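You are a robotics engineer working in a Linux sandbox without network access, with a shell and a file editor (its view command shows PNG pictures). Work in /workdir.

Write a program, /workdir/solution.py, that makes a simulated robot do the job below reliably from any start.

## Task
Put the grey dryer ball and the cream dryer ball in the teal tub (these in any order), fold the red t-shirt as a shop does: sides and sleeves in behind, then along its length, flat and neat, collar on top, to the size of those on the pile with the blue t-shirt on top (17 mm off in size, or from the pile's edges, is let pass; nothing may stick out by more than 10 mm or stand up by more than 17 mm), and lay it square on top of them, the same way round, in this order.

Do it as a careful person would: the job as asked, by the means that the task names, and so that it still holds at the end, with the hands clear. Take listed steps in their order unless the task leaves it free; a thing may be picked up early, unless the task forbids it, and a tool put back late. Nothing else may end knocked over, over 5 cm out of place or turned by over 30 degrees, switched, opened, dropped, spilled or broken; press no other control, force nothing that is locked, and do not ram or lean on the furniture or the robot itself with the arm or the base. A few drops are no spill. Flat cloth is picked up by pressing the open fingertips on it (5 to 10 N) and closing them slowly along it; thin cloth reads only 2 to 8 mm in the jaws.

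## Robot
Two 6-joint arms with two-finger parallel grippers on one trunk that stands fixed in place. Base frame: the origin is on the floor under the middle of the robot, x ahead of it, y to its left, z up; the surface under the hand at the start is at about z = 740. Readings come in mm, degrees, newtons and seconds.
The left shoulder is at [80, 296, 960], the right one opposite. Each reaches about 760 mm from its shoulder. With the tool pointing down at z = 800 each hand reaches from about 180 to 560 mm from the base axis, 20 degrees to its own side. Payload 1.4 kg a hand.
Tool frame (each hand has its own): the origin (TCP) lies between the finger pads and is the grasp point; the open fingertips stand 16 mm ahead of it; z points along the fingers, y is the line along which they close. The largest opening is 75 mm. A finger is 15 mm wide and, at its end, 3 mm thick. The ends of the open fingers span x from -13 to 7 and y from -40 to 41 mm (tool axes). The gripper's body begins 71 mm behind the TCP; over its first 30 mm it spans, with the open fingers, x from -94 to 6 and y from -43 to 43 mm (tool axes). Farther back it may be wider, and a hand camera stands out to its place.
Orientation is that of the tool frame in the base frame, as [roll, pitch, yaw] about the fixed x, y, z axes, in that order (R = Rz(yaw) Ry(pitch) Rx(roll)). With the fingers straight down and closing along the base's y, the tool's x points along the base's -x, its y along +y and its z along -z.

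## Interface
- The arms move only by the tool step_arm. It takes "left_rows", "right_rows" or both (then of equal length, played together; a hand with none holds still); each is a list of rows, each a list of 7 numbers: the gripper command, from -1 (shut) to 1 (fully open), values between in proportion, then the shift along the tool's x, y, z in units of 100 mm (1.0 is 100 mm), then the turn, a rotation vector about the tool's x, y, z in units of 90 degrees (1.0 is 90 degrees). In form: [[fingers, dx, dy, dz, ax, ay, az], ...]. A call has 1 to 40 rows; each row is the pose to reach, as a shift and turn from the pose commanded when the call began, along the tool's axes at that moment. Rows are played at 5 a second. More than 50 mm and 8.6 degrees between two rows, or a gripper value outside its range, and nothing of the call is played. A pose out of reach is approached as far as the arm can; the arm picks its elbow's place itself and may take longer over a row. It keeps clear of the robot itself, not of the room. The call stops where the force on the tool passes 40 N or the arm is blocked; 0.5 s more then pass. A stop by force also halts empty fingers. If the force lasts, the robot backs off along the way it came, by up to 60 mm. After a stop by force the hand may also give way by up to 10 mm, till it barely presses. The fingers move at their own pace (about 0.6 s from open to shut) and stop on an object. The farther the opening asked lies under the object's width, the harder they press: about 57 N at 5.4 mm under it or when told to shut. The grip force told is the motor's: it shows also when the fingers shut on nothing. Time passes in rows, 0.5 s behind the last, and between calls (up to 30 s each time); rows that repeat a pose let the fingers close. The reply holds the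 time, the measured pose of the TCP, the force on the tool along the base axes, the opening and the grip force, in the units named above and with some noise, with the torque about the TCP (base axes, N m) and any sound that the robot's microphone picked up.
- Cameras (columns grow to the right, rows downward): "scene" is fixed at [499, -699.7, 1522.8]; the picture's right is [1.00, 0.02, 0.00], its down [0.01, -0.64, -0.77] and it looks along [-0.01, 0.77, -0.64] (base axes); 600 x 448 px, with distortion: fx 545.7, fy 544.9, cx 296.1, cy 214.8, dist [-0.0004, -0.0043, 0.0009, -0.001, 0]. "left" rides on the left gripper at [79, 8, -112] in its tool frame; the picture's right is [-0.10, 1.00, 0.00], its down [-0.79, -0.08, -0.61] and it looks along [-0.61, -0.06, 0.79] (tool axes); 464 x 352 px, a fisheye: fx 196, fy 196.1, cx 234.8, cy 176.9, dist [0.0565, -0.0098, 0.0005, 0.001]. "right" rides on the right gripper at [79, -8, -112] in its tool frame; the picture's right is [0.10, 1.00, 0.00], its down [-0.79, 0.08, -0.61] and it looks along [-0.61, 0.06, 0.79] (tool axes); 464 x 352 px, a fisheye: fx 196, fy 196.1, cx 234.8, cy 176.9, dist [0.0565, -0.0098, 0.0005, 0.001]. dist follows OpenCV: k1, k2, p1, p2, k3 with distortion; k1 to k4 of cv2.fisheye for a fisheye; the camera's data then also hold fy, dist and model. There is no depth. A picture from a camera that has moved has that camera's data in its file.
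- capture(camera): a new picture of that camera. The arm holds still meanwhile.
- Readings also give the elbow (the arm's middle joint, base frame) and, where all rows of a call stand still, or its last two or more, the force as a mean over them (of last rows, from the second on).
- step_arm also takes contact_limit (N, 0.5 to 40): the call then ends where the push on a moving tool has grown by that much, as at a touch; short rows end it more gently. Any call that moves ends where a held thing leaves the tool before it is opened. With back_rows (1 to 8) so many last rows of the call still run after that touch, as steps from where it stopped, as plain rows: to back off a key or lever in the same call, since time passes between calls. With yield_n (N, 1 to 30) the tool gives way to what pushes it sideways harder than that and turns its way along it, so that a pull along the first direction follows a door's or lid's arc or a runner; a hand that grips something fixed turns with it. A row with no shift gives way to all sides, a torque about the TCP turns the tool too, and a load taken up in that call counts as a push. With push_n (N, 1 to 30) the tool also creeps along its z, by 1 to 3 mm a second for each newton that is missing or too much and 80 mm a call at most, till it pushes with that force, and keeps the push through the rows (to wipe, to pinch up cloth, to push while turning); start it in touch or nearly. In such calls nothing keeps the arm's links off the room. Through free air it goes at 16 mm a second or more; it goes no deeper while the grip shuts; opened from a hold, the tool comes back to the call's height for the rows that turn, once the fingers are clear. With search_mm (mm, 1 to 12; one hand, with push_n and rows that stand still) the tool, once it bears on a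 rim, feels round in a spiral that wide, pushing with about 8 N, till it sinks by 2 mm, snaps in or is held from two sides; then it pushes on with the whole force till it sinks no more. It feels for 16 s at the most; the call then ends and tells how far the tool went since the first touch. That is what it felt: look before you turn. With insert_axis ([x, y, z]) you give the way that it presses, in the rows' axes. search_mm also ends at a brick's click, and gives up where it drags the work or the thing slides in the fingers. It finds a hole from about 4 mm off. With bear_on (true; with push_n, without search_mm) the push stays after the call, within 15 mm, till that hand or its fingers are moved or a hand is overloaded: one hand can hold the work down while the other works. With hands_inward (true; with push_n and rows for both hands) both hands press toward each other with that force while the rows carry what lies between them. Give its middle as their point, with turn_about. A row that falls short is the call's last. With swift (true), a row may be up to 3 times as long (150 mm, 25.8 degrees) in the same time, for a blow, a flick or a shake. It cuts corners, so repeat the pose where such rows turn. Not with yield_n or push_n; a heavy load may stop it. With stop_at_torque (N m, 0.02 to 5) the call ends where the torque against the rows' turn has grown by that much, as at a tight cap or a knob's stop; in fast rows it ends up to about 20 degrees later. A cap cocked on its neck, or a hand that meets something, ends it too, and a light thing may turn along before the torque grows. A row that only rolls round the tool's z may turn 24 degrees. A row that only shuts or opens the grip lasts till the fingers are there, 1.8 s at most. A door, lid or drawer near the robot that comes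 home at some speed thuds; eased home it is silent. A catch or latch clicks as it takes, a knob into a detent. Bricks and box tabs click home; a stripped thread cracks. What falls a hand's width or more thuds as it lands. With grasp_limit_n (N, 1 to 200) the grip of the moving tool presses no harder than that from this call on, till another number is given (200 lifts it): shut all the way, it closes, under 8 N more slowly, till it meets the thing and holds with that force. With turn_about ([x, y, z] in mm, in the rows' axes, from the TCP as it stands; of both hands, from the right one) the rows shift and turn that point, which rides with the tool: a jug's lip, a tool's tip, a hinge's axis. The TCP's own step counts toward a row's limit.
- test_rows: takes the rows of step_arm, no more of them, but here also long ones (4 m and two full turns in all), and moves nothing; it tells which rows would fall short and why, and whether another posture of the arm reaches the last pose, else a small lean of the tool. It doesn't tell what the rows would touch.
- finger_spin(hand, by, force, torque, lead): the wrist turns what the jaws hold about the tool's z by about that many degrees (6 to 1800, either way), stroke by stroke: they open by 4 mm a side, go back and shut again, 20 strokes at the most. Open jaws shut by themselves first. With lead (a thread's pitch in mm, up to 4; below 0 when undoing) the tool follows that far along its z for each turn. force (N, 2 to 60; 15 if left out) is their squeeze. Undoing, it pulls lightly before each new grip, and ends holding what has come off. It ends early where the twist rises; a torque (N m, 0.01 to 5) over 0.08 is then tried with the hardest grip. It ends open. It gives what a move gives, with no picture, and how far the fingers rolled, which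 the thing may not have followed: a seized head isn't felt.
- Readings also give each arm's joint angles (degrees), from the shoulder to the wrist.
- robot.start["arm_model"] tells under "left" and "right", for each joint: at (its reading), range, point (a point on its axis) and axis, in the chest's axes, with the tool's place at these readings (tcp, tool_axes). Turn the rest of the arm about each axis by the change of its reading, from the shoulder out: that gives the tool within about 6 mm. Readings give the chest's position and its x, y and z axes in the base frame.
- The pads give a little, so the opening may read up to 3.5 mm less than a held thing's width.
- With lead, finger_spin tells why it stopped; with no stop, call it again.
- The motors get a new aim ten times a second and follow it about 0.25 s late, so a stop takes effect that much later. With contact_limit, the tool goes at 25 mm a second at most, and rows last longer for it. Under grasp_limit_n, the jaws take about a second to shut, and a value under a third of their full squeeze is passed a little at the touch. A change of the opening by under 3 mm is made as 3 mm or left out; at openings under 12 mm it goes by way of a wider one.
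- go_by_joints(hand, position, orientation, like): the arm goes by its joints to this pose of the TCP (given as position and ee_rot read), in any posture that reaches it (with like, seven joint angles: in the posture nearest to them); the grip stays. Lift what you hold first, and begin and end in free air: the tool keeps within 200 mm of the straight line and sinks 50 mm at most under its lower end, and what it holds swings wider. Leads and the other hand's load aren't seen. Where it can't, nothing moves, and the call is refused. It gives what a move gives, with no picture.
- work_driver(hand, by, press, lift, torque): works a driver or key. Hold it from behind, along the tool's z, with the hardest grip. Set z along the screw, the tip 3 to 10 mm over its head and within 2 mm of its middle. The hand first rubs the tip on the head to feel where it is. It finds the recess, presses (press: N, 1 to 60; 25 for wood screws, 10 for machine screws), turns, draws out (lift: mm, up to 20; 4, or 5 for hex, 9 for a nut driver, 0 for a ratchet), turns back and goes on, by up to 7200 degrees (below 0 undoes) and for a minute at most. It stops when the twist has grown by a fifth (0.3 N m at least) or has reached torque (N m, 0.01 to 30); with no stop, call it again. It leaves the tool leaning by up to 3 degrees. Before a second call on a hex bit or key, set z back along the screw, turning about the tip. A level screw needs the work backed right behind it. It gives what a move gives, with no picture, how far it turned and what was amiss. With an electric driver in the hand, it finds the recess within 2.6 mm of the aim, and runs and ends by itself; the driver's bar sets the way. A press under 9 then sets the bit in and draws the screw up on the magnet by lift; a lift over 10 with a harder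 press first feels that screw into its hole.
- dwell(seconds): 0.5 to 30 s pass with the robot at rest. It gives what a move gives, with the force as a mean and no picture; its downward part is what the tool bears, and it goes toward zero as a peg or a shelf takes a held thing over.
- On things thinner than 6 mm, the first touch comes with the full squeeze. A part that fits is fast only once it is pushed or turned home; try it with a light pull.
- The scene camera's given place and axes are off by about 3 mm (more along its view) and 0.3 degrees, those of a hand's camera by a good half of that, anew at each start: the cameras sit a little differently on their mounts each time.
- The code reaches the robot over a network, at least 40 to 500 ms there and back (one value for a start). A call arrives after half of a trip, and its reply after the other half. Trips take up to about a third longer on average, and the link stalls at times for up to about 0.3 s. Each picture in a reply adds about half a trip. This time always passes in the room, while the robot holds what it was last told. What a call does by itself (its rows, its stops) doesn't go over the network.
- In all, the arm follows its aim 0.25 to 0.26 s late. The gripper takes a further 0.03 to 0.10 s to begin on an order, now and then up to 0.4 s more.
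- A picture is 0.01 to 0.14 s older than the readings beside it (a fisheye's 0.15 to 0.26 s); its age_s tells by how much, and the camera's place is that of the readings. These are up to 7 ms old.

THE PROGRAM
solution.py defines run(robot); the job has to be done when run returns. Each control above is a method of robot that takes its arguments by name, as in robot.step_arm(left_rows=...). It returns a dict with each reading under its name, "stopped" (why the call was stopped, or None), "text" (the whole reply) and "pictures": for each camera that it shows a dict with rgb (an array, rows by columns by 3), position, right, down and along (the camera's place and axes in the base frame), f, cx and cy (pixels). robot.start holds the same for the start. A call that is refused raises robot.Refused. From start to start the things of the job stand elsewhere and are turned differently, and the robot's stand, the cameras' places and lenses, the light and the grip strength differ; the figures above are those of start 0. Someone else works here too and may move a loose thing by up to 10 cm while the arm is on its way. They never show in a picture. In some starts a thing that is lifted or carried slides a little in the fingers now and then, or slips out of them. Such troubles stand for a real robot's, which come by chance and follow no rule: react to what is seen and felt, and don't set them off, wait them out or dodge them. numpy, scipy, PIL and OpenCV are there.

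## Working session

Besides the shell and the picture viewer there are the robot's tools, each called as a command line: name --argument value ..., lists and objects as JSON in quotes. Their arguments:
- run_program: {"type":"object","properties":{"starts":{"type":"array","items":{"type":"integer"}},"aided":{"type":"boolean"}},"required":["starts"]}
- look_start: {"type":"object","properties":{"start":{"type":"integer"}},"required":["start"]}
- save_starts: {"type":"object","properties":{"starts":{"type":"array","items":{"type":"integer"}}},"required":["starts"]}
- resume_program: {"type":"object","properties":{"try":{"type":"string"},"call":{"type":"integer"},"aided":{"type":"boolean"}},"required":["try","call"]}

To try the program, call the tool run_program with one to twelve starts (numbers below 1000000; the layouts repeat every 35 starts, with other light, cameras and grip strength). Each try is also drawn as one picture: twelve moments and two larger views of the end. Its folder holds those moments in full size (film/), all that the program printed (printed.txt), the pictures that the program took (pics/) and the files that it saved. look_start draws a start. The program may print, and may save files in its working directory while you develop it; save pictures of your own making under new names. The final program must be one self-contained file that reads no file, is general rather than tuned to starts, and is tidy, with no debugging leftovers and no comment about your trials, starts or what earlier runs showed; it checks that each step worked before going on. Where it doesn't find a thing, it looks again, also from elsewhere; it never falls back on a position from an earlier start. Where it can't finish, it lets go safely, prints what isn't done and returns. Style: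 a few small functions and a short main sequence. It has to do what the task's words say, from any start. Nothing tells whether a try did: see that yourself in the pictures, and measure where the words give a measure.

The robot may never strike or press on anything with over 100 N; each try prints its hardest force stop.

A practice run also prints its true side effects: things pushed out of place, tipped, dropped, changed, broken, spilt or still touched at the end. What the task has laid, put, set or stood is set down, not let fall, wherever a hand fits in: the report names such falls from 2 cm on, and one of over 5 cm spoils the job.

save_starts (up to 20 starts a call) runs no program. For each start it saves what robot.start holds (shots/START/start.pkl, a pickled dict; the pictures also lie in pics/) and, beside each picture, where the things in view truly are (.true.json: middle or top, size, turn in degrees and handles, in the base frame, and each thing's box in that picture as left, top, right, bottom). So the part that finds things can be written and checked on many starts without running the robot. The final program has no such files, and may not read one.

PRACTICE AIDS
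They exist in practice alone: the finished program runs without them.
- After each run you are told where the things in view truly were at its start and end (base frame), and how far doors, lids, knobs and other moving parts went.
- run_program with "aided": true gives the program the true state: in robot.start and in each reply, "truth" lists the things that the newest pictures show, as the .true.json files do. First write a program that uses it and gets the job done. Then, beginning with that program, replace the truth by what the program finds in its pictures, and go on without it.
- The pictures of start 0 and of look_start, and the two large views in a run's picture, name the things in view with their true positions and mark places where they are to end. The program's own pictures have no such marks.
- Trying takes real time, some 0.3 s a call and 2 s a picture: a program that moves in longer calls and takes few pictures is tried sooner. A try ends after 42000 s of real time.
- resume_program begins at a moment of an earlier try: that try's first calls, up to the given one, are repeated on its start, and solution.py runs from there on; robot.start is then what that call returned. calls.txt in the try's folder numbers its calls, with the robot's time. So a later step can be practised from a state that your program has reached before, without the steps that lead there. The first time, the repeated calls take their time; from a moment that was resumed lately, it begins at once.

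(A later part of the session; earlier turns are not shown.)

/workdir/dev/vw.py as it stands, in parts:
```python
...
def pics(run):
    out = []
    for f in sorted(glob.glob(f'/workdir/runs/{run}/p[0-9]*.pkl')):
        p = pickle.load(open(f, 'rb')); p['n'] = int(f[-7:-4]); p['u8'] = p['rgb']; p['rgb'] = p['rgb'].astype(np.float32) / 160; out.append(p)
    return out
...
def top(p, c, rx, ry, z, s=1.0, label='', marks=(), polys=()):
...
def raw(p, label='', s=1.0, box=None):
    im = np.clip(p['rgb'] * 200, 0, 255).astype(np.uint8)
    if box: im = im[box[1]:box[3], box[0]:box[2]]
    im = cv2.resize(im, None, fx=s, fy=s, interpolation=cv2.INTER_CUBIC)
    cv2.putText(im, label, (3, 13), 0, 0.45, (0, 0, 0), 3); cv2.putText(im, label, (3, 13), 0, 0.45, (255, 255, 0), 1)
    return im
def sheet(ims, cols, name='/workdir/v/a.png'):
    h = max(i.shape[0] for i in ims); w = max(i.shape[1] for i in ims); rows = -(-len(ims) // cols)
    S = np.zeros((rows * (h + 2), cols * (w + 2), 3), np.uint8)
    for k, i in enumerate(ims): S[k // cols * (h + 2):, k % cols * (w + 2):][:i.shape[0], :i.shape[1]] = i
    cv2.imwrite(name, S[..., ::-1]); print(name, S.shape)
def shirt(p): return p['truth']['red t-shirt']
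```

```bash
cd /workdir; cat src/f_fold.py src/x2.py
```

```text
# ---------------------------------------------------------------- handling cloth

def find_shirt(rig, folded, frame, hand=None):
    """The frame of the shirt, with these sides folded in, measured from above where it should lie."""
    centre = place(frame, [225, 0])
    hand = hand or nearer(centre)
    yaw = 0 if abs(frame[2] % 180 - 90) < 45 else -SIDE[hand] * 90
    edge = border(rig.look_down(centre, hand, yaw), "red", centre, 330, TABLE + 3 + 2 * len(folded))
    frame, support = fit(edge, outline(*folded), frame)
    log("  cloth", frame, support)  # dev
    report(rig, False)  # dev
    return frame


def measure_packet(rig, frame, floor=TABLE):
    """The frame and size of the folded shirt, measured from above where it should lie."""
    centre = place(frame, [110, 0])
    for yaw in (None, -90, 90):
        hand = "right"
        yaw = (-90 if radius(hand, centre) > 480 or floor > TABLE else 90) if yaw is None else yaw
        found = find_packet(rig.look_down(centre, hand, yaw), frame, floor + 16)
        report(rig, False)  # dev
        if found:
            return found
    raise Trouble("the folded shirt does not lie with its front up")


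def slide(rig, frames, presses, force):
    """Press open fingertips on the cloth and slide it through a row of frames.

    presses: hand -> (place in the frame, yaw of the hand in the frame, its least lean)."""
    steps = [frames[0]]
    for a, b in zip(frames, frames[1:]):
        n = int(max(np.linalg.norm((b - a)[:2]) / V["slide_step"], abs(b[2] - a[2]) / 7.5)) + 1
        steps += [a + (b - a) * (i + 1) / n for i in range(n)]
    paths = {}
    for hand, (uw, yaw, lean) in presses.items():
        places = np.array([place(frame, uw, TABLE + 3) for frame in steps])
        ways = np.diff(places, axis=0, prepend=places[:1])
        path = [(p, rig.arm[hand].reaching(p + 25 * UP, frame[2] + yaw, least=lean), 75, force * (V["drag"] * way / (np.linalg.norm(way) + 2) - UP))
                for p, way, frame in zip(places, ways, steps)]
        (p, R, *_), (q, S, *_) = path[0], path[-1]
        paths[hand] = [(p + 50 * UP, R, 75), (p + 22 * UP, R, 75), (p + 5 * UP, R, 75), *path, path[-1],
                       (q, S, 75, -force / 2 * UP), (q + 16 * UP, S, 75), (q + 50 * UP, S, 75)]
    rig.park(*(hand for hand in SIDE if hand not in paths))
    rig.gather({hand: path[0][:2] for hand, path in paths.items()}, 75)
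    return rig.play({hand: path[1:] for hand, path in paths.items()})


def move_shirt(rig, folded, frame, goal):
    """Slide the shirt to a frame with both hands on the side that leads, and measure where it has got to."""
    if np.linalg.norm((goal - frame) * [1, 1, 3]) < 10:
        return frame
    way = unit(local(frame, goal))
    lead = 1 if way[1] > 0 else -1
    spots = [[u + 30 * way[0], way[1] * (52 if lead in folded else 110)] for u in (70, 345)][::1 if abs(frame[2]) < 90 else -1]
    far = nearer(place((frame + goal) / 2, spots[1]))
    slide(rig, [frame, goal], {far: (spots[1], bearing(far, place((frame + goal) / 2, spots[1])) - goal[2], 30),
                               HAND[-SIDE[far]]: (spots[0], 72 * SIDE[far] - goal[2], 30)}, V["pull_force"])
    return find_shirt(rig, folded, goal, far)


def pinch(rig, polygon, frame, grips, opening, z, force=5.0, hover=45, reach=70, tilt=0):
    """Pinch the cloth's edge. grips: hand -> (place on the edge, bearing outward, attitude).

    Returns for each hand where, in the frame, the cloth in its jaws lay."""
    def middle(hand, frame):
        return place(frame, grips[hand][0], TABLE + 1) + heading(grips[hand][1]) * (6 - opening / 2)

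    def tilted(hand, most):
        """The grip's attitude with the outer finger lowered, as far as the reach allows."""
        choices = [rotvec(heading(grips[hand][1] + 90) * k) @ grips[hand][2] for k in range(most, -1, -1)]
        return next((R for R in choices if rig.arm[hand].motors(middle(hand, frame) + 30 * UP, R)[2] > 32), choices[-1])

    held = {}
    for attempt in range(4):
        Rs = {hand: tilted(hand, tilt + 3 * attempt) for hand in grips if hand not in held}
        rig.gather({hand: (middle(hand, frame) + hover * UP, R) for hand, R in Rs.items()}, opening)
        frames, paths, spots, push = {}, {}, {}, -(force + 1.5 * attempt) * UP
        for hand, R in Rs.items():
            edge = border(rig.look(hand), "red", place(frame, grips[hand][0]), reach, z)
            seen, support = fit(edge, polygon, frame, (30, 18, 10, 6), stiff=1)
            frames[hand] = seen if support > 50 and rig.arm[hand].motors(middle(hand, seen) + 30 * UP, R)[2] > 24 else frame
            log("  local", hand, middle(hand, seen) - middle(hand, frame), support, "tilt", angles(R @ grips[hand][2].T), frames[hand] is seen)  # dev
            p = middle(hand, frames[hand])
            paths[hand] = [(p + h * UP, R, opening) for h in (hover / 2 + 14, 16, 4)] + [(p, R, opening, push)]
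        rig.play(paths)
        for hand, R in Rs.items():
            p, out = point(rig.arm[hand].tip(), TABLE + 1), heading(grips[hand][1])
            spots[hand] = local(frames[hand], p - out * opening / 2)
            paths[hand] = [(p - out * opening / 2 * t, R, opening * (1 - t), push - V["inward"] * out) for t in (0.25, 0.5, 0.75, 1, 1)]
        rig.play(paths)
        held.update({hand: spots[hand] for hand in Rs if rig.arm[hand].width > 0.8})
        log("  held", held)  # dev
        if len(held) == len(grips):
            return held
    raise Trouble("the cloth could not be pinched")


def arch(y, a, rise):
    """The height of a flap's edge, y before its fold line, that lay a from it."""
    return 8 + rise * (a - np.hypot(y, 12) + 12 * abs(y) / a)


def let_go(state, away, opening=24):
    p, R, _ = state
    low = (p + away * 20 + 10 * UP, R, opening)
    return [(p, R, opening)] * 2 + glide((p, R, opening), low[0], step=12) + glide(low, p + away * 50 + 60 * UP, step=30)


def fold_side(rig, frame, side, folded):
    """Fold a side in: one hand takes the sleeve's tip, the other the hem's corner."""
    far, near = HAND[side], HAND[-side]
    out, ahead = heading(frame[2] + 90 * side), heading(frame[2])
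    sleeve, corner = [337, side * 260], [16, side * 166.5]
    back = next((lean for lean in range(-8, -24, -2) if rig.arm[near].clears_trunk(place(frame, corner), attitude(frame[2], lean))), -24)
    log("  back", back)  # dev

    def near_attitude(roll):
        return turn("z", frame[2]) @ turn("x", -side * roll) @ attitude(0, back)

    R0 = rig.arm[far].reaching(place(frame, sleeve, TABLE + 45), frame[2], spare=8)
    held = pinch(rig, outline(*folded), frame, {far: (sleeve, frame[2] + 90 * side, R0),
                                                near: (corner, frame[2] + 90 * side, near_attitude(0))}, 30, TABLE + 3, tilt=V["roll"])
    start = {hand: point(rig.arm[hand].tip(), TABLE + 1) for hand in SIDE}
    long, short = side * held[far][1] - V["far_line"], side * held[near][1] - V["near_line"]
    end = start[far] - out * 2 * long
    R1 = rig.arm[far].reaching(end - out * 16 + 45 * UP, frame[2], bearing(far, end), spare=2)
    paths, n = {far: [], near: []}, int(2.7 * long / 22)
    for t in np.arange(1, n + 1) / n:
        y = long * (1 - 2 * t)
        paths[far].append((start[far] + out * (y - long) + UP * (arch(y, long, V["side_rise"]) + V["side_land"] * t),
                           between((0, R0), (0, R1), min(1, 1.7 * t))[1], 0))
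        if y > -short - 2 * long / n:
            y = np.clip(y, -short, short)
            R = near_attitude(-35 * min(1, t / 0.3))
            paths[near].append((start[near] + out * (y - short) + ahead * V["near_ahead"] * (1 - y / short) + UP * (arch(y, short, 0.9) + 6), R, 0))
    paths[near] += let_go(paths[near][-1], -out)
    paths[near] += glide(paths[near][-1], paths[near][-1][0] - out * 130 + [30, 0, 50], step=30)
    paths[far] += let_go(paths[far][-1], -out * 0.8, V["side_open"])[:4]
    paths[far] += glide(paths[far][-1], paths[far][-1][0] + out * 10 + 40 * UP, step=25)
    rig.play(paths)
    rig.park(near)


def turn_round(rig, frame, goal):
    """Turn the strip half round about its middle, in three parts, with a hand on each end."""
    start, end, n = shifted(frame, 220), shifted(goal, 220), V["turn_n"]
    way = 1 if start[1] > 0 else -1
    end[2] = 180 * way
    spots = {HAND[way]: [V["turn_u"], way * V["turn_w"]], HAND[-way]: [75, -way * V["turn_w"]]}
    for part in range(3):
        frames = [shifted(start + (end - start) * [t, max(0, 3 * t - 2), t], -220) for t in np.linspace(part, part + 1, n + 1) / 3]
        half, presses = frames[n // 2], {}
        for hand, uw in sorted(spots.items(), key=lambda spot: -place(half, spot[1])[0]):
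            p = place(half, uw)
            presses[hand] = uw, (bearing(hand, p) if p[0] > 390 else -95 * SIDE[hand]) - half[2], 26
        slide(rig, frames, presses, V["turn_force"])
        if part == 0: find_shirt(rig, [1, -1], frames[-1], HAND[-way])  # dev
    frame = find_shirt(rig, [1, -1], frames[-1], HAND[-way])
    return np.array([*frame[:2], frame[2] % 360])


def camera_clear(tip, R, tub, pile):
    camera = tip + R @ CAMERA
    return camera[2] > TABLE + (76 if room(camera, tub, pile) < 35 else 42)


def fold_over(rig, frame, corner, line, tub, pile):
    """Take the two corners at one end of the strip, which points at the robot, and fold that end over a line."""
    facing, grips, last, n = frame[2] - 180, {}, {}, V["n"]
    way, across = heading(frame[2]) * np.sign(line - corner[0]), heading(frame[2] + 90)
    for hand, side in SIDE.items():
        arm, uw = rig.arm[hand], [corner[0], -side * corner[1]]
        far = place(frame, [min(uw[0], 2 * line - uw[0] - V["sweep"]), uw[1]])
        for slant in range(V["slant"], 19, -4):
            R = arm.reaching(far + 30 * UP, facing - side * slant, least=26, spare=4)
            if arm.reaches(far + 30 * UP, R, 4) and R[2, 2] < -0.74 and camera_clear(far, R, tub, pile):
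                break
        log("  slant", hand, slant, np.degrees(np.arccos(-R[2, 2])).round())  # dev
        near = min(180 - slant, V["near_yaw"])
        ends = [(slant, R), (near, attitude(facing - side * near, 35 if line > corner[0] else 31))][::1 if line > corner[0] else -1]
        grips[hand], last[hand] = (uw, facing + side * (90 - slant if line > corner[0] else 270 - near), ends[0][1]), ends[1][1]
    held, paths = pinch(rig, outline(1, -1), frame, grips, 30, TABLE + 5, hover=70), {}
    for hand, side in SIDE.items():
        start, a = point(rig.arm[hand].tip(), TABLE + 1), abs(line - held[hand][0])
        spread = across * (held[hand][1] - local(frame, start)[1] - side * V["spread"])
        paths[hand] = []
        for t in np.arange(1, n + 1) / n:
            p = start + way * 2 * a * t + UP * (arch(a * (1 - 2 * t), a, V["rise"]) + V["land"] * t) + spread * min(1, 3 * t)
            paths[hand].append((p, between((0, grips[hand][2]), (0, last[hand]), np.clip((t - 0.12) / 0.7, 0, 1))[1], 0))
    rig.play(paths)
    for hand in SIDE:
        p, R, _ = rig.at(hand)
        g, d = V["open"], way * V["sweep"]
        paths[hand] = [(p + d * 0.4, R, g / 2), (p + d * 0.8, R, g), (p + d + 6 * UP, R, g), (p + d + 25 * UP, R, g), (p + 60 * UP, R, g)]
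    rig.play(paths)
    return shifted(frame, line + 11) if line > corner[0] else shifted(frame, line - 12, 0, -180)


def release_fold(state):
    p, R, _ = state
    return [(p + 3 * UP, R, 28), (p + 6 * UP, R, 28), (p - R[:, 2] * 20 + 8 * UP, R, 28), (p - R[:, 2] * 45 + 25 * UP, R, 28)]


def turn_over(rig, packet, size):
    """Lift the folded shirt by both ends of its fold until it hangs, and lay it down toward the robot."""
    opening, w = V["flip_opening"], size[1] / 2 - V["flip_w"]

    def hand_attitude(hand, tilt):
        return turn("z", packet[2] - 180) @ turn("y", -tilt) @ attitude(-90 * SIDE[hand], V["flip_lean"])

    grips = {hand: ([0, -side * w], packet[2] - 180, hand_attitude(hand, 0)) for hand, side in SIDE.items()}
    pinch(rig, oblong(*size) + [size[0] / 2, 0], packet, grips, opening, TABLE + 14, 5.5, hover=60)
    paths, n, top, low = {}, V["lay_n"], V["top"], TABLE + V["flip_land"]
    for hand, side in SIDE.items():
        arm = rig.arm[hand]
        start = point(arm.tip(), TABLE + 1)
        y = start[1] + side * V["flip_spread"]
        high, end = np.array([V["hang_x"], y, top]), np.array([V["end_x"], y, low])
        most = next((tilt for tilt in range(16, 70, 2) if arm.reaches(high, hand_attitude(hand, tilt), 2)), 70)
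        log("  tilt", hand, most)  # dev
        paths[hand] = [(start + (high - start) * [t * t, min(1, 3 * t), t], hand_attitude(hand, most * t), 0) for t in np.arange(1, 11) / 10]
        paths[hand] += paths[hand][-1:] * 3
        paths[hand] += [(high + (end - high) * [t, t, t ** V["power"]], hand_attitude(hand, most + (V["end_tilt"] - most) * t), 0)
                        for t in np.arange(1, n + 1) / n]
    rig.play({h: v[:13] for h, v in paths.items()}); rig.look("scene"); paths = {h: v[13:] for h, v in paths.items()}  # dev
    rig.play(paths)
    rig.play({hand: release_fold(rig.at(hand)) for hand in SIDE})
    return np.array([V["end_x"] - 15, packet[1], 0])


def bring_behind(rig, packet, pile):
    """Slide the folded shirt to just behind the pile."""
    start, goal = shifted(packet, V["stage_u"]), shifted(pile, PILE[0] / 2 + 32 + V["stage_u"])
    start[2] = goal[2] + (start[2] - goal[2] + 180) % 360 - 180
    beside = min(local(goal, start)[1], 225)
    slide(rig, [start] + [shifted(goal, 0, beside)] * bool(beside > 60) + [goal], {"right": ([0, 0], 0, 0)}, V["stage_force"])
    return shifted(goal, -V["stage_u"])


def draw_onto(rig, packet, size, pile):
    """Take the middle of the fold and draw the shirt over the pile's far edge onto it."""
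    hand, opening = "right", V["draw_opening"]
    R = rig.arm[hand].reaching(place(packet, [opening - 7, 0], TABLE + 45), packet[2] - 90, packet[2], least=6)
    held = pinch(rig, oblong(*size) + [size[0] / 2, 0], packet, {hand: ([0, 0], packet[2] + 180, R)}, opening, TABLE + 14, 5.5, reach=130)
    w, lift = held[hand][1], V["lift"]
    u0, u1 = local(pile, rig.arm[hand].tip())[0], max(-PILE[0] / 2 + 16, 188 - pile[0])
    lean = np.clip(0.7 * (place(pile, [u1, 0])[0] - 240), -32, V["draw_lean"])
    path = [rig.at(hand)]
    for u, z, tilt in ((u0 - 10, TABLE + 70, 12), (u0 - 40, TABLE + lift, 6), (u1 + 90, TABLE + lift, lean / 3),
                       (u1 + 0.4 * (lift - 60), TABLE + lift - 10, lean), (u1, PILE_TOP + V["draw_land"], lean)):
        path += glide(path[-1], place(pile, [u, w], z), attitude(pile[2] - 90, tilt, pile[2]), step=28)
    back = heading(pile[2] + 180)
    rig.play({hand: [(p, R, 0, back * np.clip((u0 - local(pile, p)[0]) / 200, 0, 1)) for p, R, _ in path[1:]]})
    rig.play({hand: release_fold(rig.at(hand))})
    return shifted(pile, -PILE[0] / 2)


BASE = dict(rise=0.9, land=24, open=46, sweep=16, spread=5, roll=2, inward=2, aside=52,
            far_line=93, near_line=89, side_rise=0.9, side_land=8, side_open=24, near_ahead=1,
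            slide_step=26, drag=0.35, pull_force=4.5, turn_n=8, turn_w=32, turn_u=338, turn_force=5,
            hem=True, hem_line=196, line=214, corner_w=6, slant=60, near_yaw=116, n=14,
            flip_opening=36, flip_w=20, flip_lean=30, flip_spread=3, top=1000, hang_x=515, end_x=265, end_tilt=8, power=1.3, lay_n=14, flip_land=22,
            stage_force=6, stage_u=105, draw_opening=36, lift=95, draw_land=22, draw_lean=0)
VARIANTS = {
    7: dict(roll=0, inward=0), 22: dict(power=1.0, turn_force=7, land=34), 6: dict(power=1.7, rise=0.84, flip_w=26), 27: dict(flip_opening=28, corner_w=12, sweep=8, stage_force=4.5),
    34: dict(flip_w=12, flip_spread=7, lift=82), 17: dict(flip_opening=46, land=14, draw_opening=28), 0: dict(turn_n=14, lay_n=22, draw_lean=14), 1: dict(turn_w=10, flip_land=32, open=30),
    29: dict(hem=False), 14: dict(flip_spread=0, rise=0.84, sweep=8, land=14, draw_lean=14), 20: dict(hem=False, rise=0.8, turn_force=7), 33: dict(inward=0, stage_u=130),
}
V = dict(BASE)

def ident(robot):
    t = {t["name"]: t for t in robot.start["truth"]}
    c = tuple(int(v) for v in t['grey dryer ball']['centre'][:2])
    table = {(389,312):0,(312,242):1,(357,220):2,(413,252):3,(224,248):4,(385,298):5,(321,271):6,(384,302):7,(370,246):8,(416,258):9,(291,190):10,(289,163):11,(476,268):12,(286,153):13,(385,136):14,(343,161):15,(307,191):16,(296,147):17,(443,239):18,(341,332):19,(279,193):20,(367,169):21,(432,159):22,(311,214):23,(341,223):24,(349,272):25,(372,187):26,(372,171):27,(293,182):28,(380,117):29,(345,143):30,(426,162):31,(438,266):32,(452,217):33,(381,307):34}
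    return min(table.items(), key=lambda e: abs(e[0][0] - c[0]) + abs(e[0][1] - c[1]))[1]

def run(robot):
    V.update(VARIANTS.get(ident(robot), {})); log("V", V)
    rig = Rig(robot)
    try:
        stage("calibrate")
        frame = calibrate(rig)
        log("FIX", {h: a.fix.round(3).tolist() for h, a in rig.arm.items()})
        stage("pile")
        pile = find_pile(rig); log("TRUE pile", STATE["truth"].get("folded blue t-shirt"))
        stage("balls")
        tub = stow_balls(rig, frame, pile)
        stage("flat")
        frame = find_shirt(rig, [], frame)
        side, x, x0 = 1 if frame[1] < 0 else -1, max(234, frame[0] - 40), frame[0]
        frame = move_shirt(rig, [], frame, np.array([x, -side * max(V["aside"], abs(frame[1]) - 10), 0]))
        stage("side 1")
        fold_side(rig, frame, side, [])
        frame = find_shirt(rig, [side], frame, HAND[side])
        stage("slide")
        frame = move_shirt(rig, [side], frame, np.array([x, side * V["aside"], 0]))
        stage("side 2")
        fold_side(rig, frame, -side, [side])
        frame = find_shirt(rig, [1, -1], frame, HAND[-side])
        stage("centre")
        y = max(np.arange(-150, 151, 5), key=lambda y: min(room(np.array([x + 220, y]), tub, pile), 255) - abs(y - frame[1]) / 1000)
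        frame = move_shirt(rig, [1, -1], frame, np.array([x, y, 0]))
        stage("turn")
        goal = np.array([max(626 if V["hem"] else 658, x0 + 388), np.clip(0, pile[1] + 280, tub[1] - 260), 180])
        frame = turn_round(rig, frame, goal)
        if np.linalg.norm((goal - frame) * [1, 1, 3]) > 22:
            frame = move_shirt(rig, [1, -1], frame, goal)
        stage("length")
        if V["hem"]:
            packet, size = measure_packet(rig, fold_over(rig, frame, [0, STRIP - V["corner_w"]], V["hem_line"], tub, pile))
            stage("flip")
            packet, size = measure_packet(rig, turn_over(rig, packet, size))
        else:
            packet, size = measure_packet(rig, fold_over(rig, frame, [433, STRIP - 8], V["line"], tub, pile))
        stage("behind")
        pile = find_pile(rig, pile); log("TRUE pile", STATE["truth"].get("folded blue t-shirt"))
        for _ in range(3):
            goal = bring_behind(rig, packet, pile)
            packet, size = measure_packet(rig, goal)
            log("  OFF", local(goal, packet), packet[2] - goal[2])
            if abs(local(goal, packet)[0]) < 14 and abs(local(goal, packet)[1]) < 8 and abs(packet[2] - goal[2]) < 4:
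                break
        stage("draw")
        goal = draw_onto(rig, packet, size, pile)
        packet, size = measure_packet(rig, goal, PILE_TOP)
        log("  OFF", local(goal, packet), packet[2] - goal[2])
        stage("end")
        rig.travel("right", *rig.arm["right"].reachable(place(pile, [70, 240], 790), attitude(-45, 45)), 75); rig.look("right")
        rig.park(*SIDE); report(rig)
    except Trouble as e:
        log("TROUBLE", e); print("TROUBLE", e, STATE["tag"])
```

```bash
cd /workdir; ls runs/013_start105 | head -80; cat dev/vw.py; cat tmp/s3.py; grep -n "side 1" -A60 runs/013_start105/log.txt | cut -c1-220
```

```text
calls.txt
film
film.png
log.txt
p001.pkl
p002.pkl
p003.pkl
p004.pkl
p005.pkl
p006.pkl
p007.pkl
p008.pkl
p009.pkl
p010.pkl
p011.pkl
p012.pkl
p013.pkl
p014.pkl
p015.pkl
p016.pkl
p017.pkl
p018.pkl
p019.pkl
p020.pkl
p021.pkl
p022.pkl
p023.pkl
p024.pkl
p025.pkl
p026.pkl
p027.pkl
p028.pkl
p029.pkl
p030.pkl
p031.pkl
p032.pkl
p033.pkl
p034.pkl
p035.pkl
p036.pkl
p037.pkl
p038.pkl
p039.pkl
p040.pkl
p041.pkl
pics
printed.txt
solution.py
"""Viewing of the pictures kept by a run."""
import sys, glob, pickle, re, numpy as np, cv2
sys.path.insert(0, '/workdir')
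G = {}
for f in ('a_geo', 'b_see', 'c_arm', 'd_cal', 'e_ball', 'f_fold'): exec(open(f'/workdir/src/{f}.py').read(), G)
G['log'] = lambda *a: None
def pics(run):
    out = []
    for f in sorted(glob.glob(f'/workdir/runs/{run}/p[0-9]*.pkl')):
        p = pickle.load(open(f, 'rb')); p['n'] = int(f[-7:-4]); p['u8'] = p['rgb']; p['rgb'] = p['rgb'].astype(np.float32) / 160; out.append(p)
    return out
def pick(P, stage=None, tag=None, camera=None):
    return [p for p in P if (stage is None or p['stage'] == stage) and (tag is None or p['tag'] == tag) and (camera is None or p['camera'] == camera)]
def top(p, c, rx, ry, z, s=1.0, label='', marks=(), polys=()):
    xs = c[0] + rx - np.arange(int(2 * rx * s)) / s; ys = c[1] + ry - np.arange(int(2 * ry * s)) / s
    g = G['point'](np.stack(np.meshgrid(xs, ys, indexing='ij'), -1), z)
    im = np.clip(G['sample'](p, g) * 200, 0, 255).astype(np.uint8).copy()
    px = lambda m: (int(round((c[1] + ry - m[1]) * s)), int(round((c[0] + rx - m[0]) * s)))
    for m in marks: cv2.circle(im, px(m), 2, (0, 255, 0), -1)
    for poly in polys: cv2.polylines(im, [np.array([px(m) for m in poly])], True, (0, 255, 255), 1)
    cv2.putText(im, label, (3, 13), 0, 0.45, (0, 0, 0), 3); cv2.putText(im, label, (3, 13), 0, 0.45, (255, 255, 0), 1)
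    return im
def raw(p, label='', s=1.0, box=None):
    im = np.clip(p['rgb'] * 200, 0, 255).astype(np.uint8)
    if box: im = im[box[1]:box[3], box[0]:box[2]]
    im = cv2.resize(im, None, fx=s, fy=s, interpolation=cv2.INTER_CUBIC)
    cv2.putText(im, label, (3, 13), 0, 0.45, (0, 0, 0), 3); cv2.putText(im, label, (3, 13), 0, 0.45, (255, 255, 0), 1)
    return im
def sheet(ims, cols, name='/workdir/v/a.png'):
    h = max(i.shape[0] for i in ims); w = max(i.shape[1] for i in ims); rows = -(-len(ims) // cols)
    S = np.zeros((rows * (h + 2), cols * (w + 2), 3), np.uint8)
    for k, i in enumerate(ims): S[k // cols * (h + 2):, k % cols * (w + 2):][:i.shape[0], :i.shape[1]] = i
    cv2.imwrite(name, S[..., ::-1]); print(name, S.shape)
def shirt(p): return p['truth']['red t-shirt']
"""One row a start: the pictures that measured the shirt after each stage."""
import sys, numpy as np
sys.path.insert(0,'/workdir/dev')
from vw import *
run, starts, stages = sys.argv[1], sys.argv[2].split(','), sys.argv[3].split(',')
cols = int(sys.argv[4]) if len(sys.argv) > 4 else len(stages)
S = float(sys.argv[5]) if len(sys.argv) > 5 else 0.9
ims=[]
for s in starts:
    P = pics(f'{run}_start{s}')
    for st in stages:
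        c = pick(P, st, 'measure_packet') or pick(P, st, 'find_shirt')
        if not c: ims.append(np.zeros((10,10,3),np.uint8)); continue
        p = c[-1]; t = shirt(p); polys=[]; z = 760
        if st in ('draw','fix'):
            z = 800; b = p['truth']['folded blue t-shirt']; polys=[G['place'](np.array([*b['centre'][:2], b['yaw']+90]), G['oblong'](229,189))]
        if p['tag'] == 'find_shirt': ims.append(top(p, t['centre'], 262, 240, 746, S*0.62, f"{s} {st} {t.get('top_z')}"))
        else: ims.append(top(p, t['centre'], 163, 149, z, S, f"{s} {st} {t.get('top_z')}", polys=polys))
sheet(ims, cols)
124:== side 1 [168.7|568]
125-  back -12
126-[174.7|582] travel/play l at [269.5 450.6 958.5] err [-0.5  0.6 -1.5] rot [ 0.2  0.  -0.1] F [2.3 1.7 1.2] w 75.1
127-[178.0|589] travel/play r at [ 573.7 -178.1  790. ] err [0.2 0.3 4. ] rot [ 0.2 -0.3  0.1] F [-5.6 -1.2  0.2] w 30.3
128-[182.3|598] travel/play l at [257.3 -74.4 784.3] err [ 2.2  2.1 -1.7] rot [ 0.1 -0.4  0.1] F [-5.3  8.1  0.7] w 29.9
129:  pic 37 right pinch side 1
130-  local right [14.4 -2.1  0. ] 36 tilt [ 2.  -0.1  0. ] False
131:  pic 38 left pinch side 1
132-  local left [ 2.  -1.5  0. ] 100 tilt [ 2.  -0.1 -0. ] True
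133-[184.3|619] pinch/play r at [ 570.2 -177.9  746.3] err [-3.3  0.6  5.3] rot [-0.   0.5  0.2] F [-0.2 -0.1  8.1] w 30.3
134-[184.3|619] pinch/play l at [258.8 -77.1 744.7] err [1.7 0.9 3.7] rot [-0.1 -0.3  0.2] F [-3.3  5.8  7.7] w 29.9
135-[186.0|681] pinch/play r at [ 569.  -178.9  745.6] err [ -1.6 -16.    4.6] rot [-2.2  0.7 -0.6] F [-9.5 -6.6  7.3] w 0.0
136-[186.0|681] pinch/play l at [258.4 -58.3 745.5] err [-0.8  3.8  4.5] rot [ 0.8  0.3 -0.3] F [ 3.1 -6.6  7.3] w 2.0
137-  held {'left': array([  17.7, -141.5])}
138-[187.2|725] travel/play r at [ 572.9 -178.1  784.9] err [-0.6  0.3 -1.1] rot [-0.5  0.1  0.1] F [-4.8 -0.3 -1. ] w 29.9
139:  pic 39 right pinch side 1
140-  local right [11.5 -7.2  0. ] 44 tilt [ 5.  -0.1  0. ] False
141-[189.0|780] pinch/play r at [ 571.9 -178.8  746.9] err [-1.6 -0.4  5.9] rot [-0.6  0.1  0. ] F [ 4.   1.7 11.7] w 29.9
142-[190.7|829] pinch/play r at [ 570.5 -186.6  745.4] err [ -1.8 -22.8   4.4] rot [-3.   0.7 -1. ] F [-4.1 -6.1 10.7] w 0.0
143-  held {'left': array([  17.7, -141.5])}
144-[192.0|872] travel/play r at [ 572.  -179.   783.1] err [-1.5 -0.6 -2.9] rot [-0.4  0.4  0. ] F [ 0.3  0.5 -2.3] w 30.3
145:  pic 40 right pinch side 1
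146-  local right [11.5 -6.6  0. ] 44 tilt [ 8.  -0.2  0. ] False
147-[193.7|919] pinch/play r at [ 572.2 -180.4  747.7] err [-1.3 -1.9  6.7] rot [-0.6 -0.   0.1] F [ 3.3  1.1 12.6] w 29.9
148-[195.4|958] pinch/play r at [ 570.8 -187.7  745.3] err [ -1.8 -22.3   4.3] rot [-3.3  0.7 -0.9] F [-5.4 -6.8 10.7] w 0.0
149-  held {'left': array([  17.7, -141.5])}
150-[196.7|1001] travel/play r at [ 571.6 -178.4  781.9] err [-1.9  0.  -4.1] rot [-0.7  0.5  0.1] F [ 3.   1.1 -3.1] w 30.3
151:  pic 41 right pinch side 1
152-  local right [11.5 -6.7  0. ] 44 tilt [11.  -0.3  0. ] False
153-[198.6|1062] pinch/play r at [ 572.7 -180.6  748.2] err [-0.8 -2.2  7.2] rot [-0.8 -0.2 -0. ] F [ 2.   0.6 13.6] w 29.9
154-[200.3|1113] pinch/play r at [ 571.4 -189.   745.4] err [ -1.8 -23.4   4.4] rot [-3.3  0.7 -1.3] F [-5.9 -7.  12.9] w 0.0
155-  held {'left': array([  17.7, -141.5])}
156-TROUBLE the cloth could not be pinched
```

```bash
cd /workdir; for s in 77 127 111 132 139 122 105 106 134 119 125 138; do echo == $s; grep -n "TEXT" runs/013_start$s/log.txt | cut -c1-330; done
```

```text
== 77
278:  TEXT pinch/play ['stopped in row 4 (right hand): the force on the tool passed its limit at 40 N (the readings are from after the stop); the commanded pose is now the measured one']
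== 127
199:  TEXT slide/play ["right hand out of reach, approached as far as the arm can: row 17 (row 17: the arm would meet the robot's body; short by 5.0 mm and 2.0 degrees)"]
209:  TEXT travel/play ['right hand out of reach, approached as far as the arm can: row 2 (row 2: the arm would meet the other arm; short by 13.0 mm and 0.0 degrees)']
211:  TEXT travel/play ['right hand out of reach, approached as far as the arm can: row 1 (row 1: the arm would meet the other arm; short by 13.0 mm and 0.0 degrees)']
213:  TEXT travel/play ['right hand out of reach, approached as far as the arm can: row 1 (row 1: the arm would meet the other arm; short by 12.0 mm and 0.0 degrees)']
== 111
== 132
205:  TEXT travel/play ['right hand out of reach, approached as far as the arm can: row 2 (row 2: the arm would meet the other arm; short by 8.0 mm and 0.0 degrees)']
== 139
== 122
== 105
== 106
== 134
== 119
213:  TEXT travel/play ['left hand out of reach, approached as far as the arm can: row 17 (row 17: the arm would meet the other arm; short by 6.0 mm and 1.0 degrees)']
== 125
== 138
```

```bash
cd /workdir; sed -n 100,124p runs/013_start105/log.txt | cut -c1-260; cat > tmp/a1.py <<'E'
import sys, numpy as np
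sys.path.insert(0,'/workdir/dev')
from vw import *
P = pics('013_start105')
ims=[]
for n in (35,36,37,39):
    p=[q for q in P if q['n']==n][0]
    t=shirt(p); print(n,p['tag'],p['stage'],p['camera'],t['centre'],t.get('top_z'))
    ims.append(raw(p,f"{n}",1.0))
    ims.append(top(p,(450,30),260,330,743,0.68,f"{n}"))
sheet(ims,2)
E
python tmp/a1.py
```

```text
  pic 32 left put_in_tub balls
  shape teal [515.4 435.4   1.3] 268
[141.3|462] set_ball_down/play l at [474.8 435.8 765.4] err [1.4 1.3 0.9] rot [ 0.  -0.1 -0.2] F [-0.4  0.6  1.6] w 50.3
[143.6|470] release_ball/play l at [471.8 434.3 832.5] err [-1.6 -0.2 -2. ] rot [-0.1  0.5 -0.2] F [-4.  -2.1 -2.1] w 63.2
[147.7|482] travel/play l at [521.9 435.  900.7] err [-0.3  1.3  0.7] rot [-0.2  0.1  0.3] F [-7.3 -1.1 -2.1] w 75.1
  pic 33 left locate balls
  shape teal [523.  433.8  -1. ] 486
  pic 34 left stow_balls balls
  ball [478.  436.3 765.5] 0.98
  ball [563.  430.8 765.5] 0.97
== flat [147.7|486]
[151.1|492] travel/play l at [468.1  90.2 933.7] err [-1.4 -3.2  4.6] rot [-0.2  0.1  0.1] F [-3.8  2.6 -2.5] w 75.1
  pic 35 left find_shirt flat
  cloth [274.8  82.1  -0.4] 966
TRUTH flat {'centre': [505.0, 82.0, 743.0], 'corners': [[275.0, -87.0, 742.0], [690.0, -19.0, 757.0], [621.0, 332.0, 743.0], [275.0, 246.0, 742.0]], 'top_z': 769.0, 'own_corners': [[275.0, -87.0, 742.0], [275.0, 246.0, 742.0], [621.0, 332.0, 743.0], [541.0, -7
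[154.5|500] travel/play l at [591.   52.8 796.2] err [ 0.4 -0.   3.2] rot [-0.1 -0.2  0.2] F [-0.2 -0.4  1.7] w 75.1
[158.6|508] travel/play r at [315.8  54.2 793.5] err [ 0.2 -0.3  0.5] rot [-0.  -0.1 -0.1] F [0.5 0.1 1.2] w 74.8
[161.2|548] slide/play l at [546.5  47.9 785.9] err [-4.2  3.1 -7.1] rot [0.4 0.8 0.2] F [-4.5  2.7 -1.4] w 75.1
[161.2|548] slide/play r at [276.4  43.4 791.6] err [ 0.6 -1.3 -1.4] rot [ 0.3  0.5 -0.6] F [ 1.1 -0.7 -2.6] w 74.8
[165.4|558] travel/play r at [ 269.7 -450.   960. ] err [-0.3  0.  -0. ] rot [ 0.2 -0.  -0.2] F [-0.9  1.3 -1.4] w 74.8
[168.7|567] travel/play l at [456.6  74.2 929.4] err [1.2 1.7 0.5] rot [-0.  -0.1  0.2] F [-3.4  2.3 -2.4] w 75.1
  pic 36 left find_shirt flat
  cloth [243.2  81.3  -1.5] 968
TRUTH flat {'centre': [475.0, 79.0, 743.0], 'corners': [[243.0, -86.0, 742.0], [660.0, -23.0, 756.0], [597.0, 326.0, 742.0], [248.0, 247.0, 742.0]], 'top_z': 769.0, 'own_corners': [[243.0, -86.0, 742.0], [248.0, 247.0, 742.0], [597.0, 326.0, 742.0], [511.0, -8
== side 1 [168.7|568]
35 find_shirt flat left [505.0, 82.0, 743.0] 769.0
36 find_shirt flat left [475.0, 79.0, 743.0] 769.0
37 pinch side 1 right [475.0, 79.0, 743.0] 769.0
39 pinch side 1 right [472.0, 77.0, 743.0] 770.0
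/workdir/v/a.png (1420, 932, 3)
```

View /workdir/v/a.png

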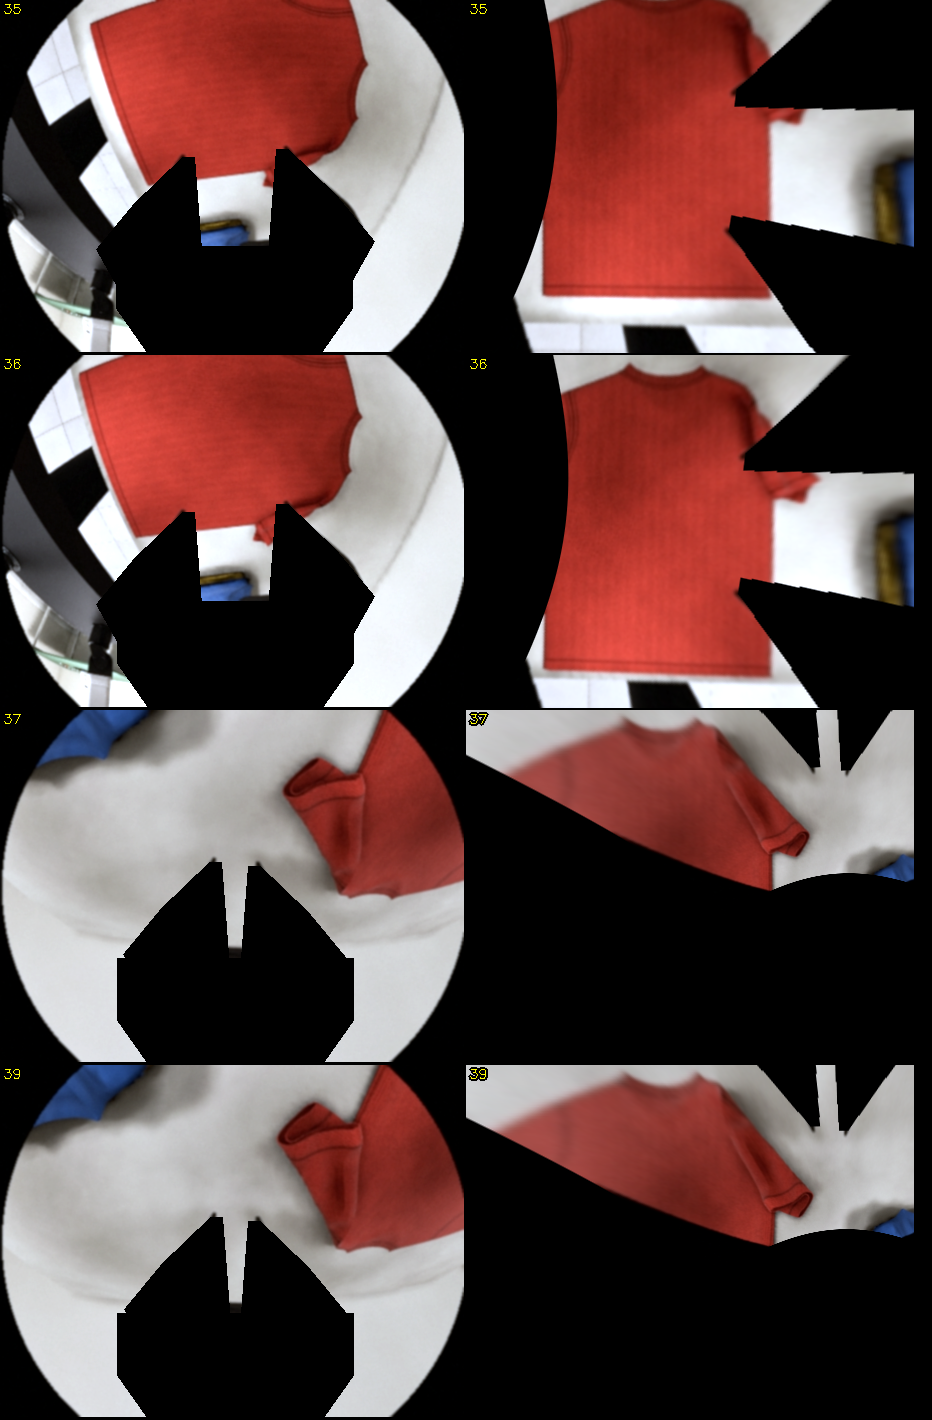

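```bash
cd /workdir; grep -n "== balls" -A48 runs/013_start105/log.txt | cut -c1-200; python - <<'E'
import sys, numpy as np
sys.path.insert(0,'/workdir/dev')
from vw import *
P = pics('013_start105')
for p in P:
    t=p['truth'].get('red t-shirt',{})
    print(p['n'],p['stage'],p['tag'],p['camera'],t.get('top_z'), p['truth'].get('cream dryer ball',{}).get('centre'))
E
```

```text
53:== balls [66.6|176]
54-[70.9|183] travel/play r at [ 268.7 -449.5  960.6] err [-1.3  0.5  0.6] rot [-0.   0.1  0.1] F [ 0.5  0.9 -2. ] w 75.1
55-  pic 21 scene views balls
56-  shape teal [517.9 427.6   3. ] 260
57-[75.3|193] travel/play l at [518.5 429.  900.5] err [0.6 1.4 0.5] rot [-0.1 -0.1  0.2] F [-5.3 -1.7 -2.1] w 75.1
58-  pic 22 left locate balls
59-  shape teal [521.8 434.   -0.7] 484
60-  pic 23 left stow_balls balls
61-  ball None 0.58
62-  ball None 0.58
63-[80.0|205] travel/play l at [270.1 450.  960.2] err [0.1 0.  0.2] rot [-0.   0.2  0.1] F [3.1 0.8 1.1] w 75.1
64-  pic 24 scene views balls
65-  ball [392.5 310.  765.5] 0.91
66-[82.8|212] travel/play l at [392.7 307.5 820.4] err [ 0.2 -2.5 -0.1] rot [-0.1 -0.2 -0.1] F [0.4 0.  2.1] w 75.1
67-  pic 25 left take_ball balls
68-  ball [390.5 315.  765.5] 0.97
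69-[84.8|217] take_ball/play l at [390.8 313.7 758.2] err [ 0.3 -1.3  0.7] rot [-0.1 -0.1  0.3] F [ 0.1 -0.4  1.7] w 75.1
70-[88.2|225] take_ball/play l at [388.8 314.5 755.5] err [-1.7 -0.5 -2. ] rot [-0.1  0.3 -0.2] F [ 1.4 -1.5  0.9] w 51.0
71-[91.4|236] carry_ball/play l at [565.8 434.7 819. ] err [0.  1.2 1.3] rot [ 0.1  0.1 -0. ] F [4. 0. 0.] w 51.0
72-  pic 26 left put_in_tub balls
73-  shape teal [511.9 435.6  -0.7] 274
74-[93.6|243] set_ball_down/play l at [555.2 436.6 764.6] err [-0.6  1.5 -0.1] rot [ 0.1 -0.1  0.1] F [-2.5 -1.   3.2] w 51.0
75-[95.9|249] release_ball/play l at [547.4 436.  829.3] err [-1.1  0.8 -4.6] rot [-0.   0.5 -0.1] F [-0.8 -0.3 -2.8] w 62.9
76-[99.8|256] travel/play l at [521.3 434.6 897.3] err [-0.5  0.5 -2.7] rot [-0.3  0.3 -0. ] F [ 0.5  1.  -1.3] w 74.8
77-  pic 27 left locate balls
78-  shape teal [522.3 433.7  -0.7] 486
79-  pic 28 left stow_balls balls
80-  ball [562.8 429.7 765.5] 0.96
81-  ball None 0.58
82-[104.7|271] travel/play l at [270.6 450.7 960.4] err [0.6 0.7 0.4] rot [-0.   0.2  0.1] F [3.1 0.9 2.1] w 74.8
83-  pic 29 scene views balls
84-  ball [ 705.  -205.5  765.5] 0.68
85-[108.8|281] travel/play r at [ 686.  -208.8  815.5] err [-0.1 -0.5  4. ] rot [ 0.  -0.3  0. ] F [0.8 0.3 2.1] w 75.1
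86-  pic 30 right take_ball balls
87-  ball [ 717.5 -203.5  765.5] 0.89
88-[110.8|287] take_ball/play r at [ 727.3 -201.7  772.2] err [ 3.8  0.9 11.9] rot [ 0.1 -1.2  0.1] F [2.9 0.4 1.4] w 75.1
89-[114.1|296] take_ball/play r at [ 722.5 -202.3  761.9] err [-1.   0.3  1.5] rot [ 0.3 -0.1 -0.1] F [-3.9 -1.   1.4] w 50.7
90-[118.5|345] carry_ball/play r at [420.2  46.6 780.1] err [-1.2 -3.2  0.3] rot [-0.2 -0.1 -0.3] F [-6.9 -6.9  0.5] w 50.7
91-[119.8|356] set_ball_down/play r at [421.9  46.9 766.1] err [ 0.5 -2.9  2.4] rot [ 0.  -0.3 -0.4] F [-0.3 -1.8  1.8] w 50.7
92-[122.1|387] release_ball/play r at [414.4  41.9 827.2] err [-1.8 -2.8 -5.6] rot [-0.5  0.3 -0.2] F [ 0.3  0.4 -2.3] w 62.6
93-[126.0|395] travel/play r at [ 269.9 -448.6  959.1] err [-0.1  1.4 -0.9] rot [-0.2  0.1 -0. ] F [ 3.4 -0.3  1.6] w 62.6
94-[129.4|403] travel/play l at [416.8  46.5 821. ] err [-3.2 -1.9  0.5] rot [ 0.1  0.1 -0.1] F [-8.8  5.6 -0.5] w 74.8
95-  pic 31 left take_ball balls
96-  ball [419.5  41.4 765.5] 1.0
97-[131.3|409] take_ball/play l at [418.6  42.5 765. ] err [ 0.4 -0.   1.9] rot [-0.2 -0.1  0.2] F [-0.6  0.5  1.7] w 74.8
98-[134.6|424] take_ball/play l at [417.4  43.9 761.8] err [-0.8  1.3 -1.3] rot [0.1 0.3 0.2] F [-2.7  2.3  0.6] w 50.3
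99-[139.1|453] carry_ball/play l at [479.8 436.4 817.6] err [-0.4  2.1  0.1] rot [ 0.1  0.  -0.2] F [-6.1 -2.2 -0.9] w 50.3
100-  pic 32 left put_in_tub balls
101-  shape teal [515.4 435.4   1.3] 268
1 calibrate calibrate scene 748.0 [704.0, -203.0, 764.0]
2 calibrate calibrate scene 748.0 [704.0, -203.0, 764.0]
3 calibrate calibrate left 748.0 [704.0, -203.0, 764.0]
4 calibrate calibrate left 748.0 [704.0, -203.0, 764.0]
5 calibrate calibrate left 748.0 [704.0, -203.0, 764.0]
6 calibrate calibrate left 748.0 [704.0, -203.0, 764.0]
7 calibrate calibrate left 748.0 [704.0, -203.0, 764.0]
8 calibrate calibrate left 748.0 [704.0, -203.0, 764.0]
9 calibrate calibrate left 748.0 [704.0, -203.0, 764.0]
10 calibrate calibrate left 748.0 [704.0, -203.0, 764.0]
11 calibrate calibrate right 748.0 [704.0, -203.0, 764.0]
12 calibrate calibrate right 748.0 [704.0, -203.0, 764.0]
13 calibrate calibrate right 748.0 [704.0, -203.0, 764.0]
14 calibrate calibrate right 748.0 [704.0, -203.0, 764.0]
15 calibrate calibrate right 748.0 [704.0, -203.0, 764.0]
16 calibrate calibrate right 748.0 [704.0, -203.0, 764.0]
17 calibrate calibrate right 748.0 [704.0, -203.0, 764.0]
18 calibrate calibrate right 748.0 [704.0, -203.0, 764.0]
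19 pile views scene 748.0 [704.0, -203.0, 764.0]
20 pile locate right 748.0 [704.0, -203.0, 764.0]
21 balls views scene 748.0 [704.0, -203.0, 764.0]
22 balls locate left 748.0 [704.0, -203.0, 764.0]
23 balls stow_balls left 748.0 [704.0, -203.0, 764.0]
24 balls views scene 748.0 [704.0, -203.0, 764.0]
25 balls take_ball left 748.0 [704.0, -203.0, 764.0]
26 balls put_in_tub left 748.0 [704.0, -203.0, 764.0]
27 balls locate left 748.0 [704.0, -203.0, 764.0]
28 balls stow_balls left 748.0 [704.0, -203.0, 764.0]
29 balls views scene 748.0 [704.0, -203.0, 764.0]
30 balls take_ball right 748.0 [704.0, -203.0, 764.0]
31 balls take_ball left 769.0 [419.0, 41.0, 767.0]
32 balls put_in_tub left 769.0 [483.0, 433.0, 825.0]
33 balls locate left 769.0 [479.0, 436.0, 769.0]
34 balls stow_balls left 769.0 [479.0, 436.0, 769.0]
35 flat find_shirt left 769.0 [479.0, 436.0, 769.0]
36 flat find_shirt left 769.0 [479.0, 436.0, 769.0]
37 side 1 pinch right 769.0 [479.0, 436.0, 769.0]
38 side 1 pinch left 769.0 [479.0, 436.0, 769.0]
39 side 1 pinch right 770.0 [479.0, 436.0, 769.0]
40 side 1 pinch right 770.0 [479.0, 436.0, 769.0]
41 side 1 pinch right 770.0 [479.0, 436.0, 769.0]
```

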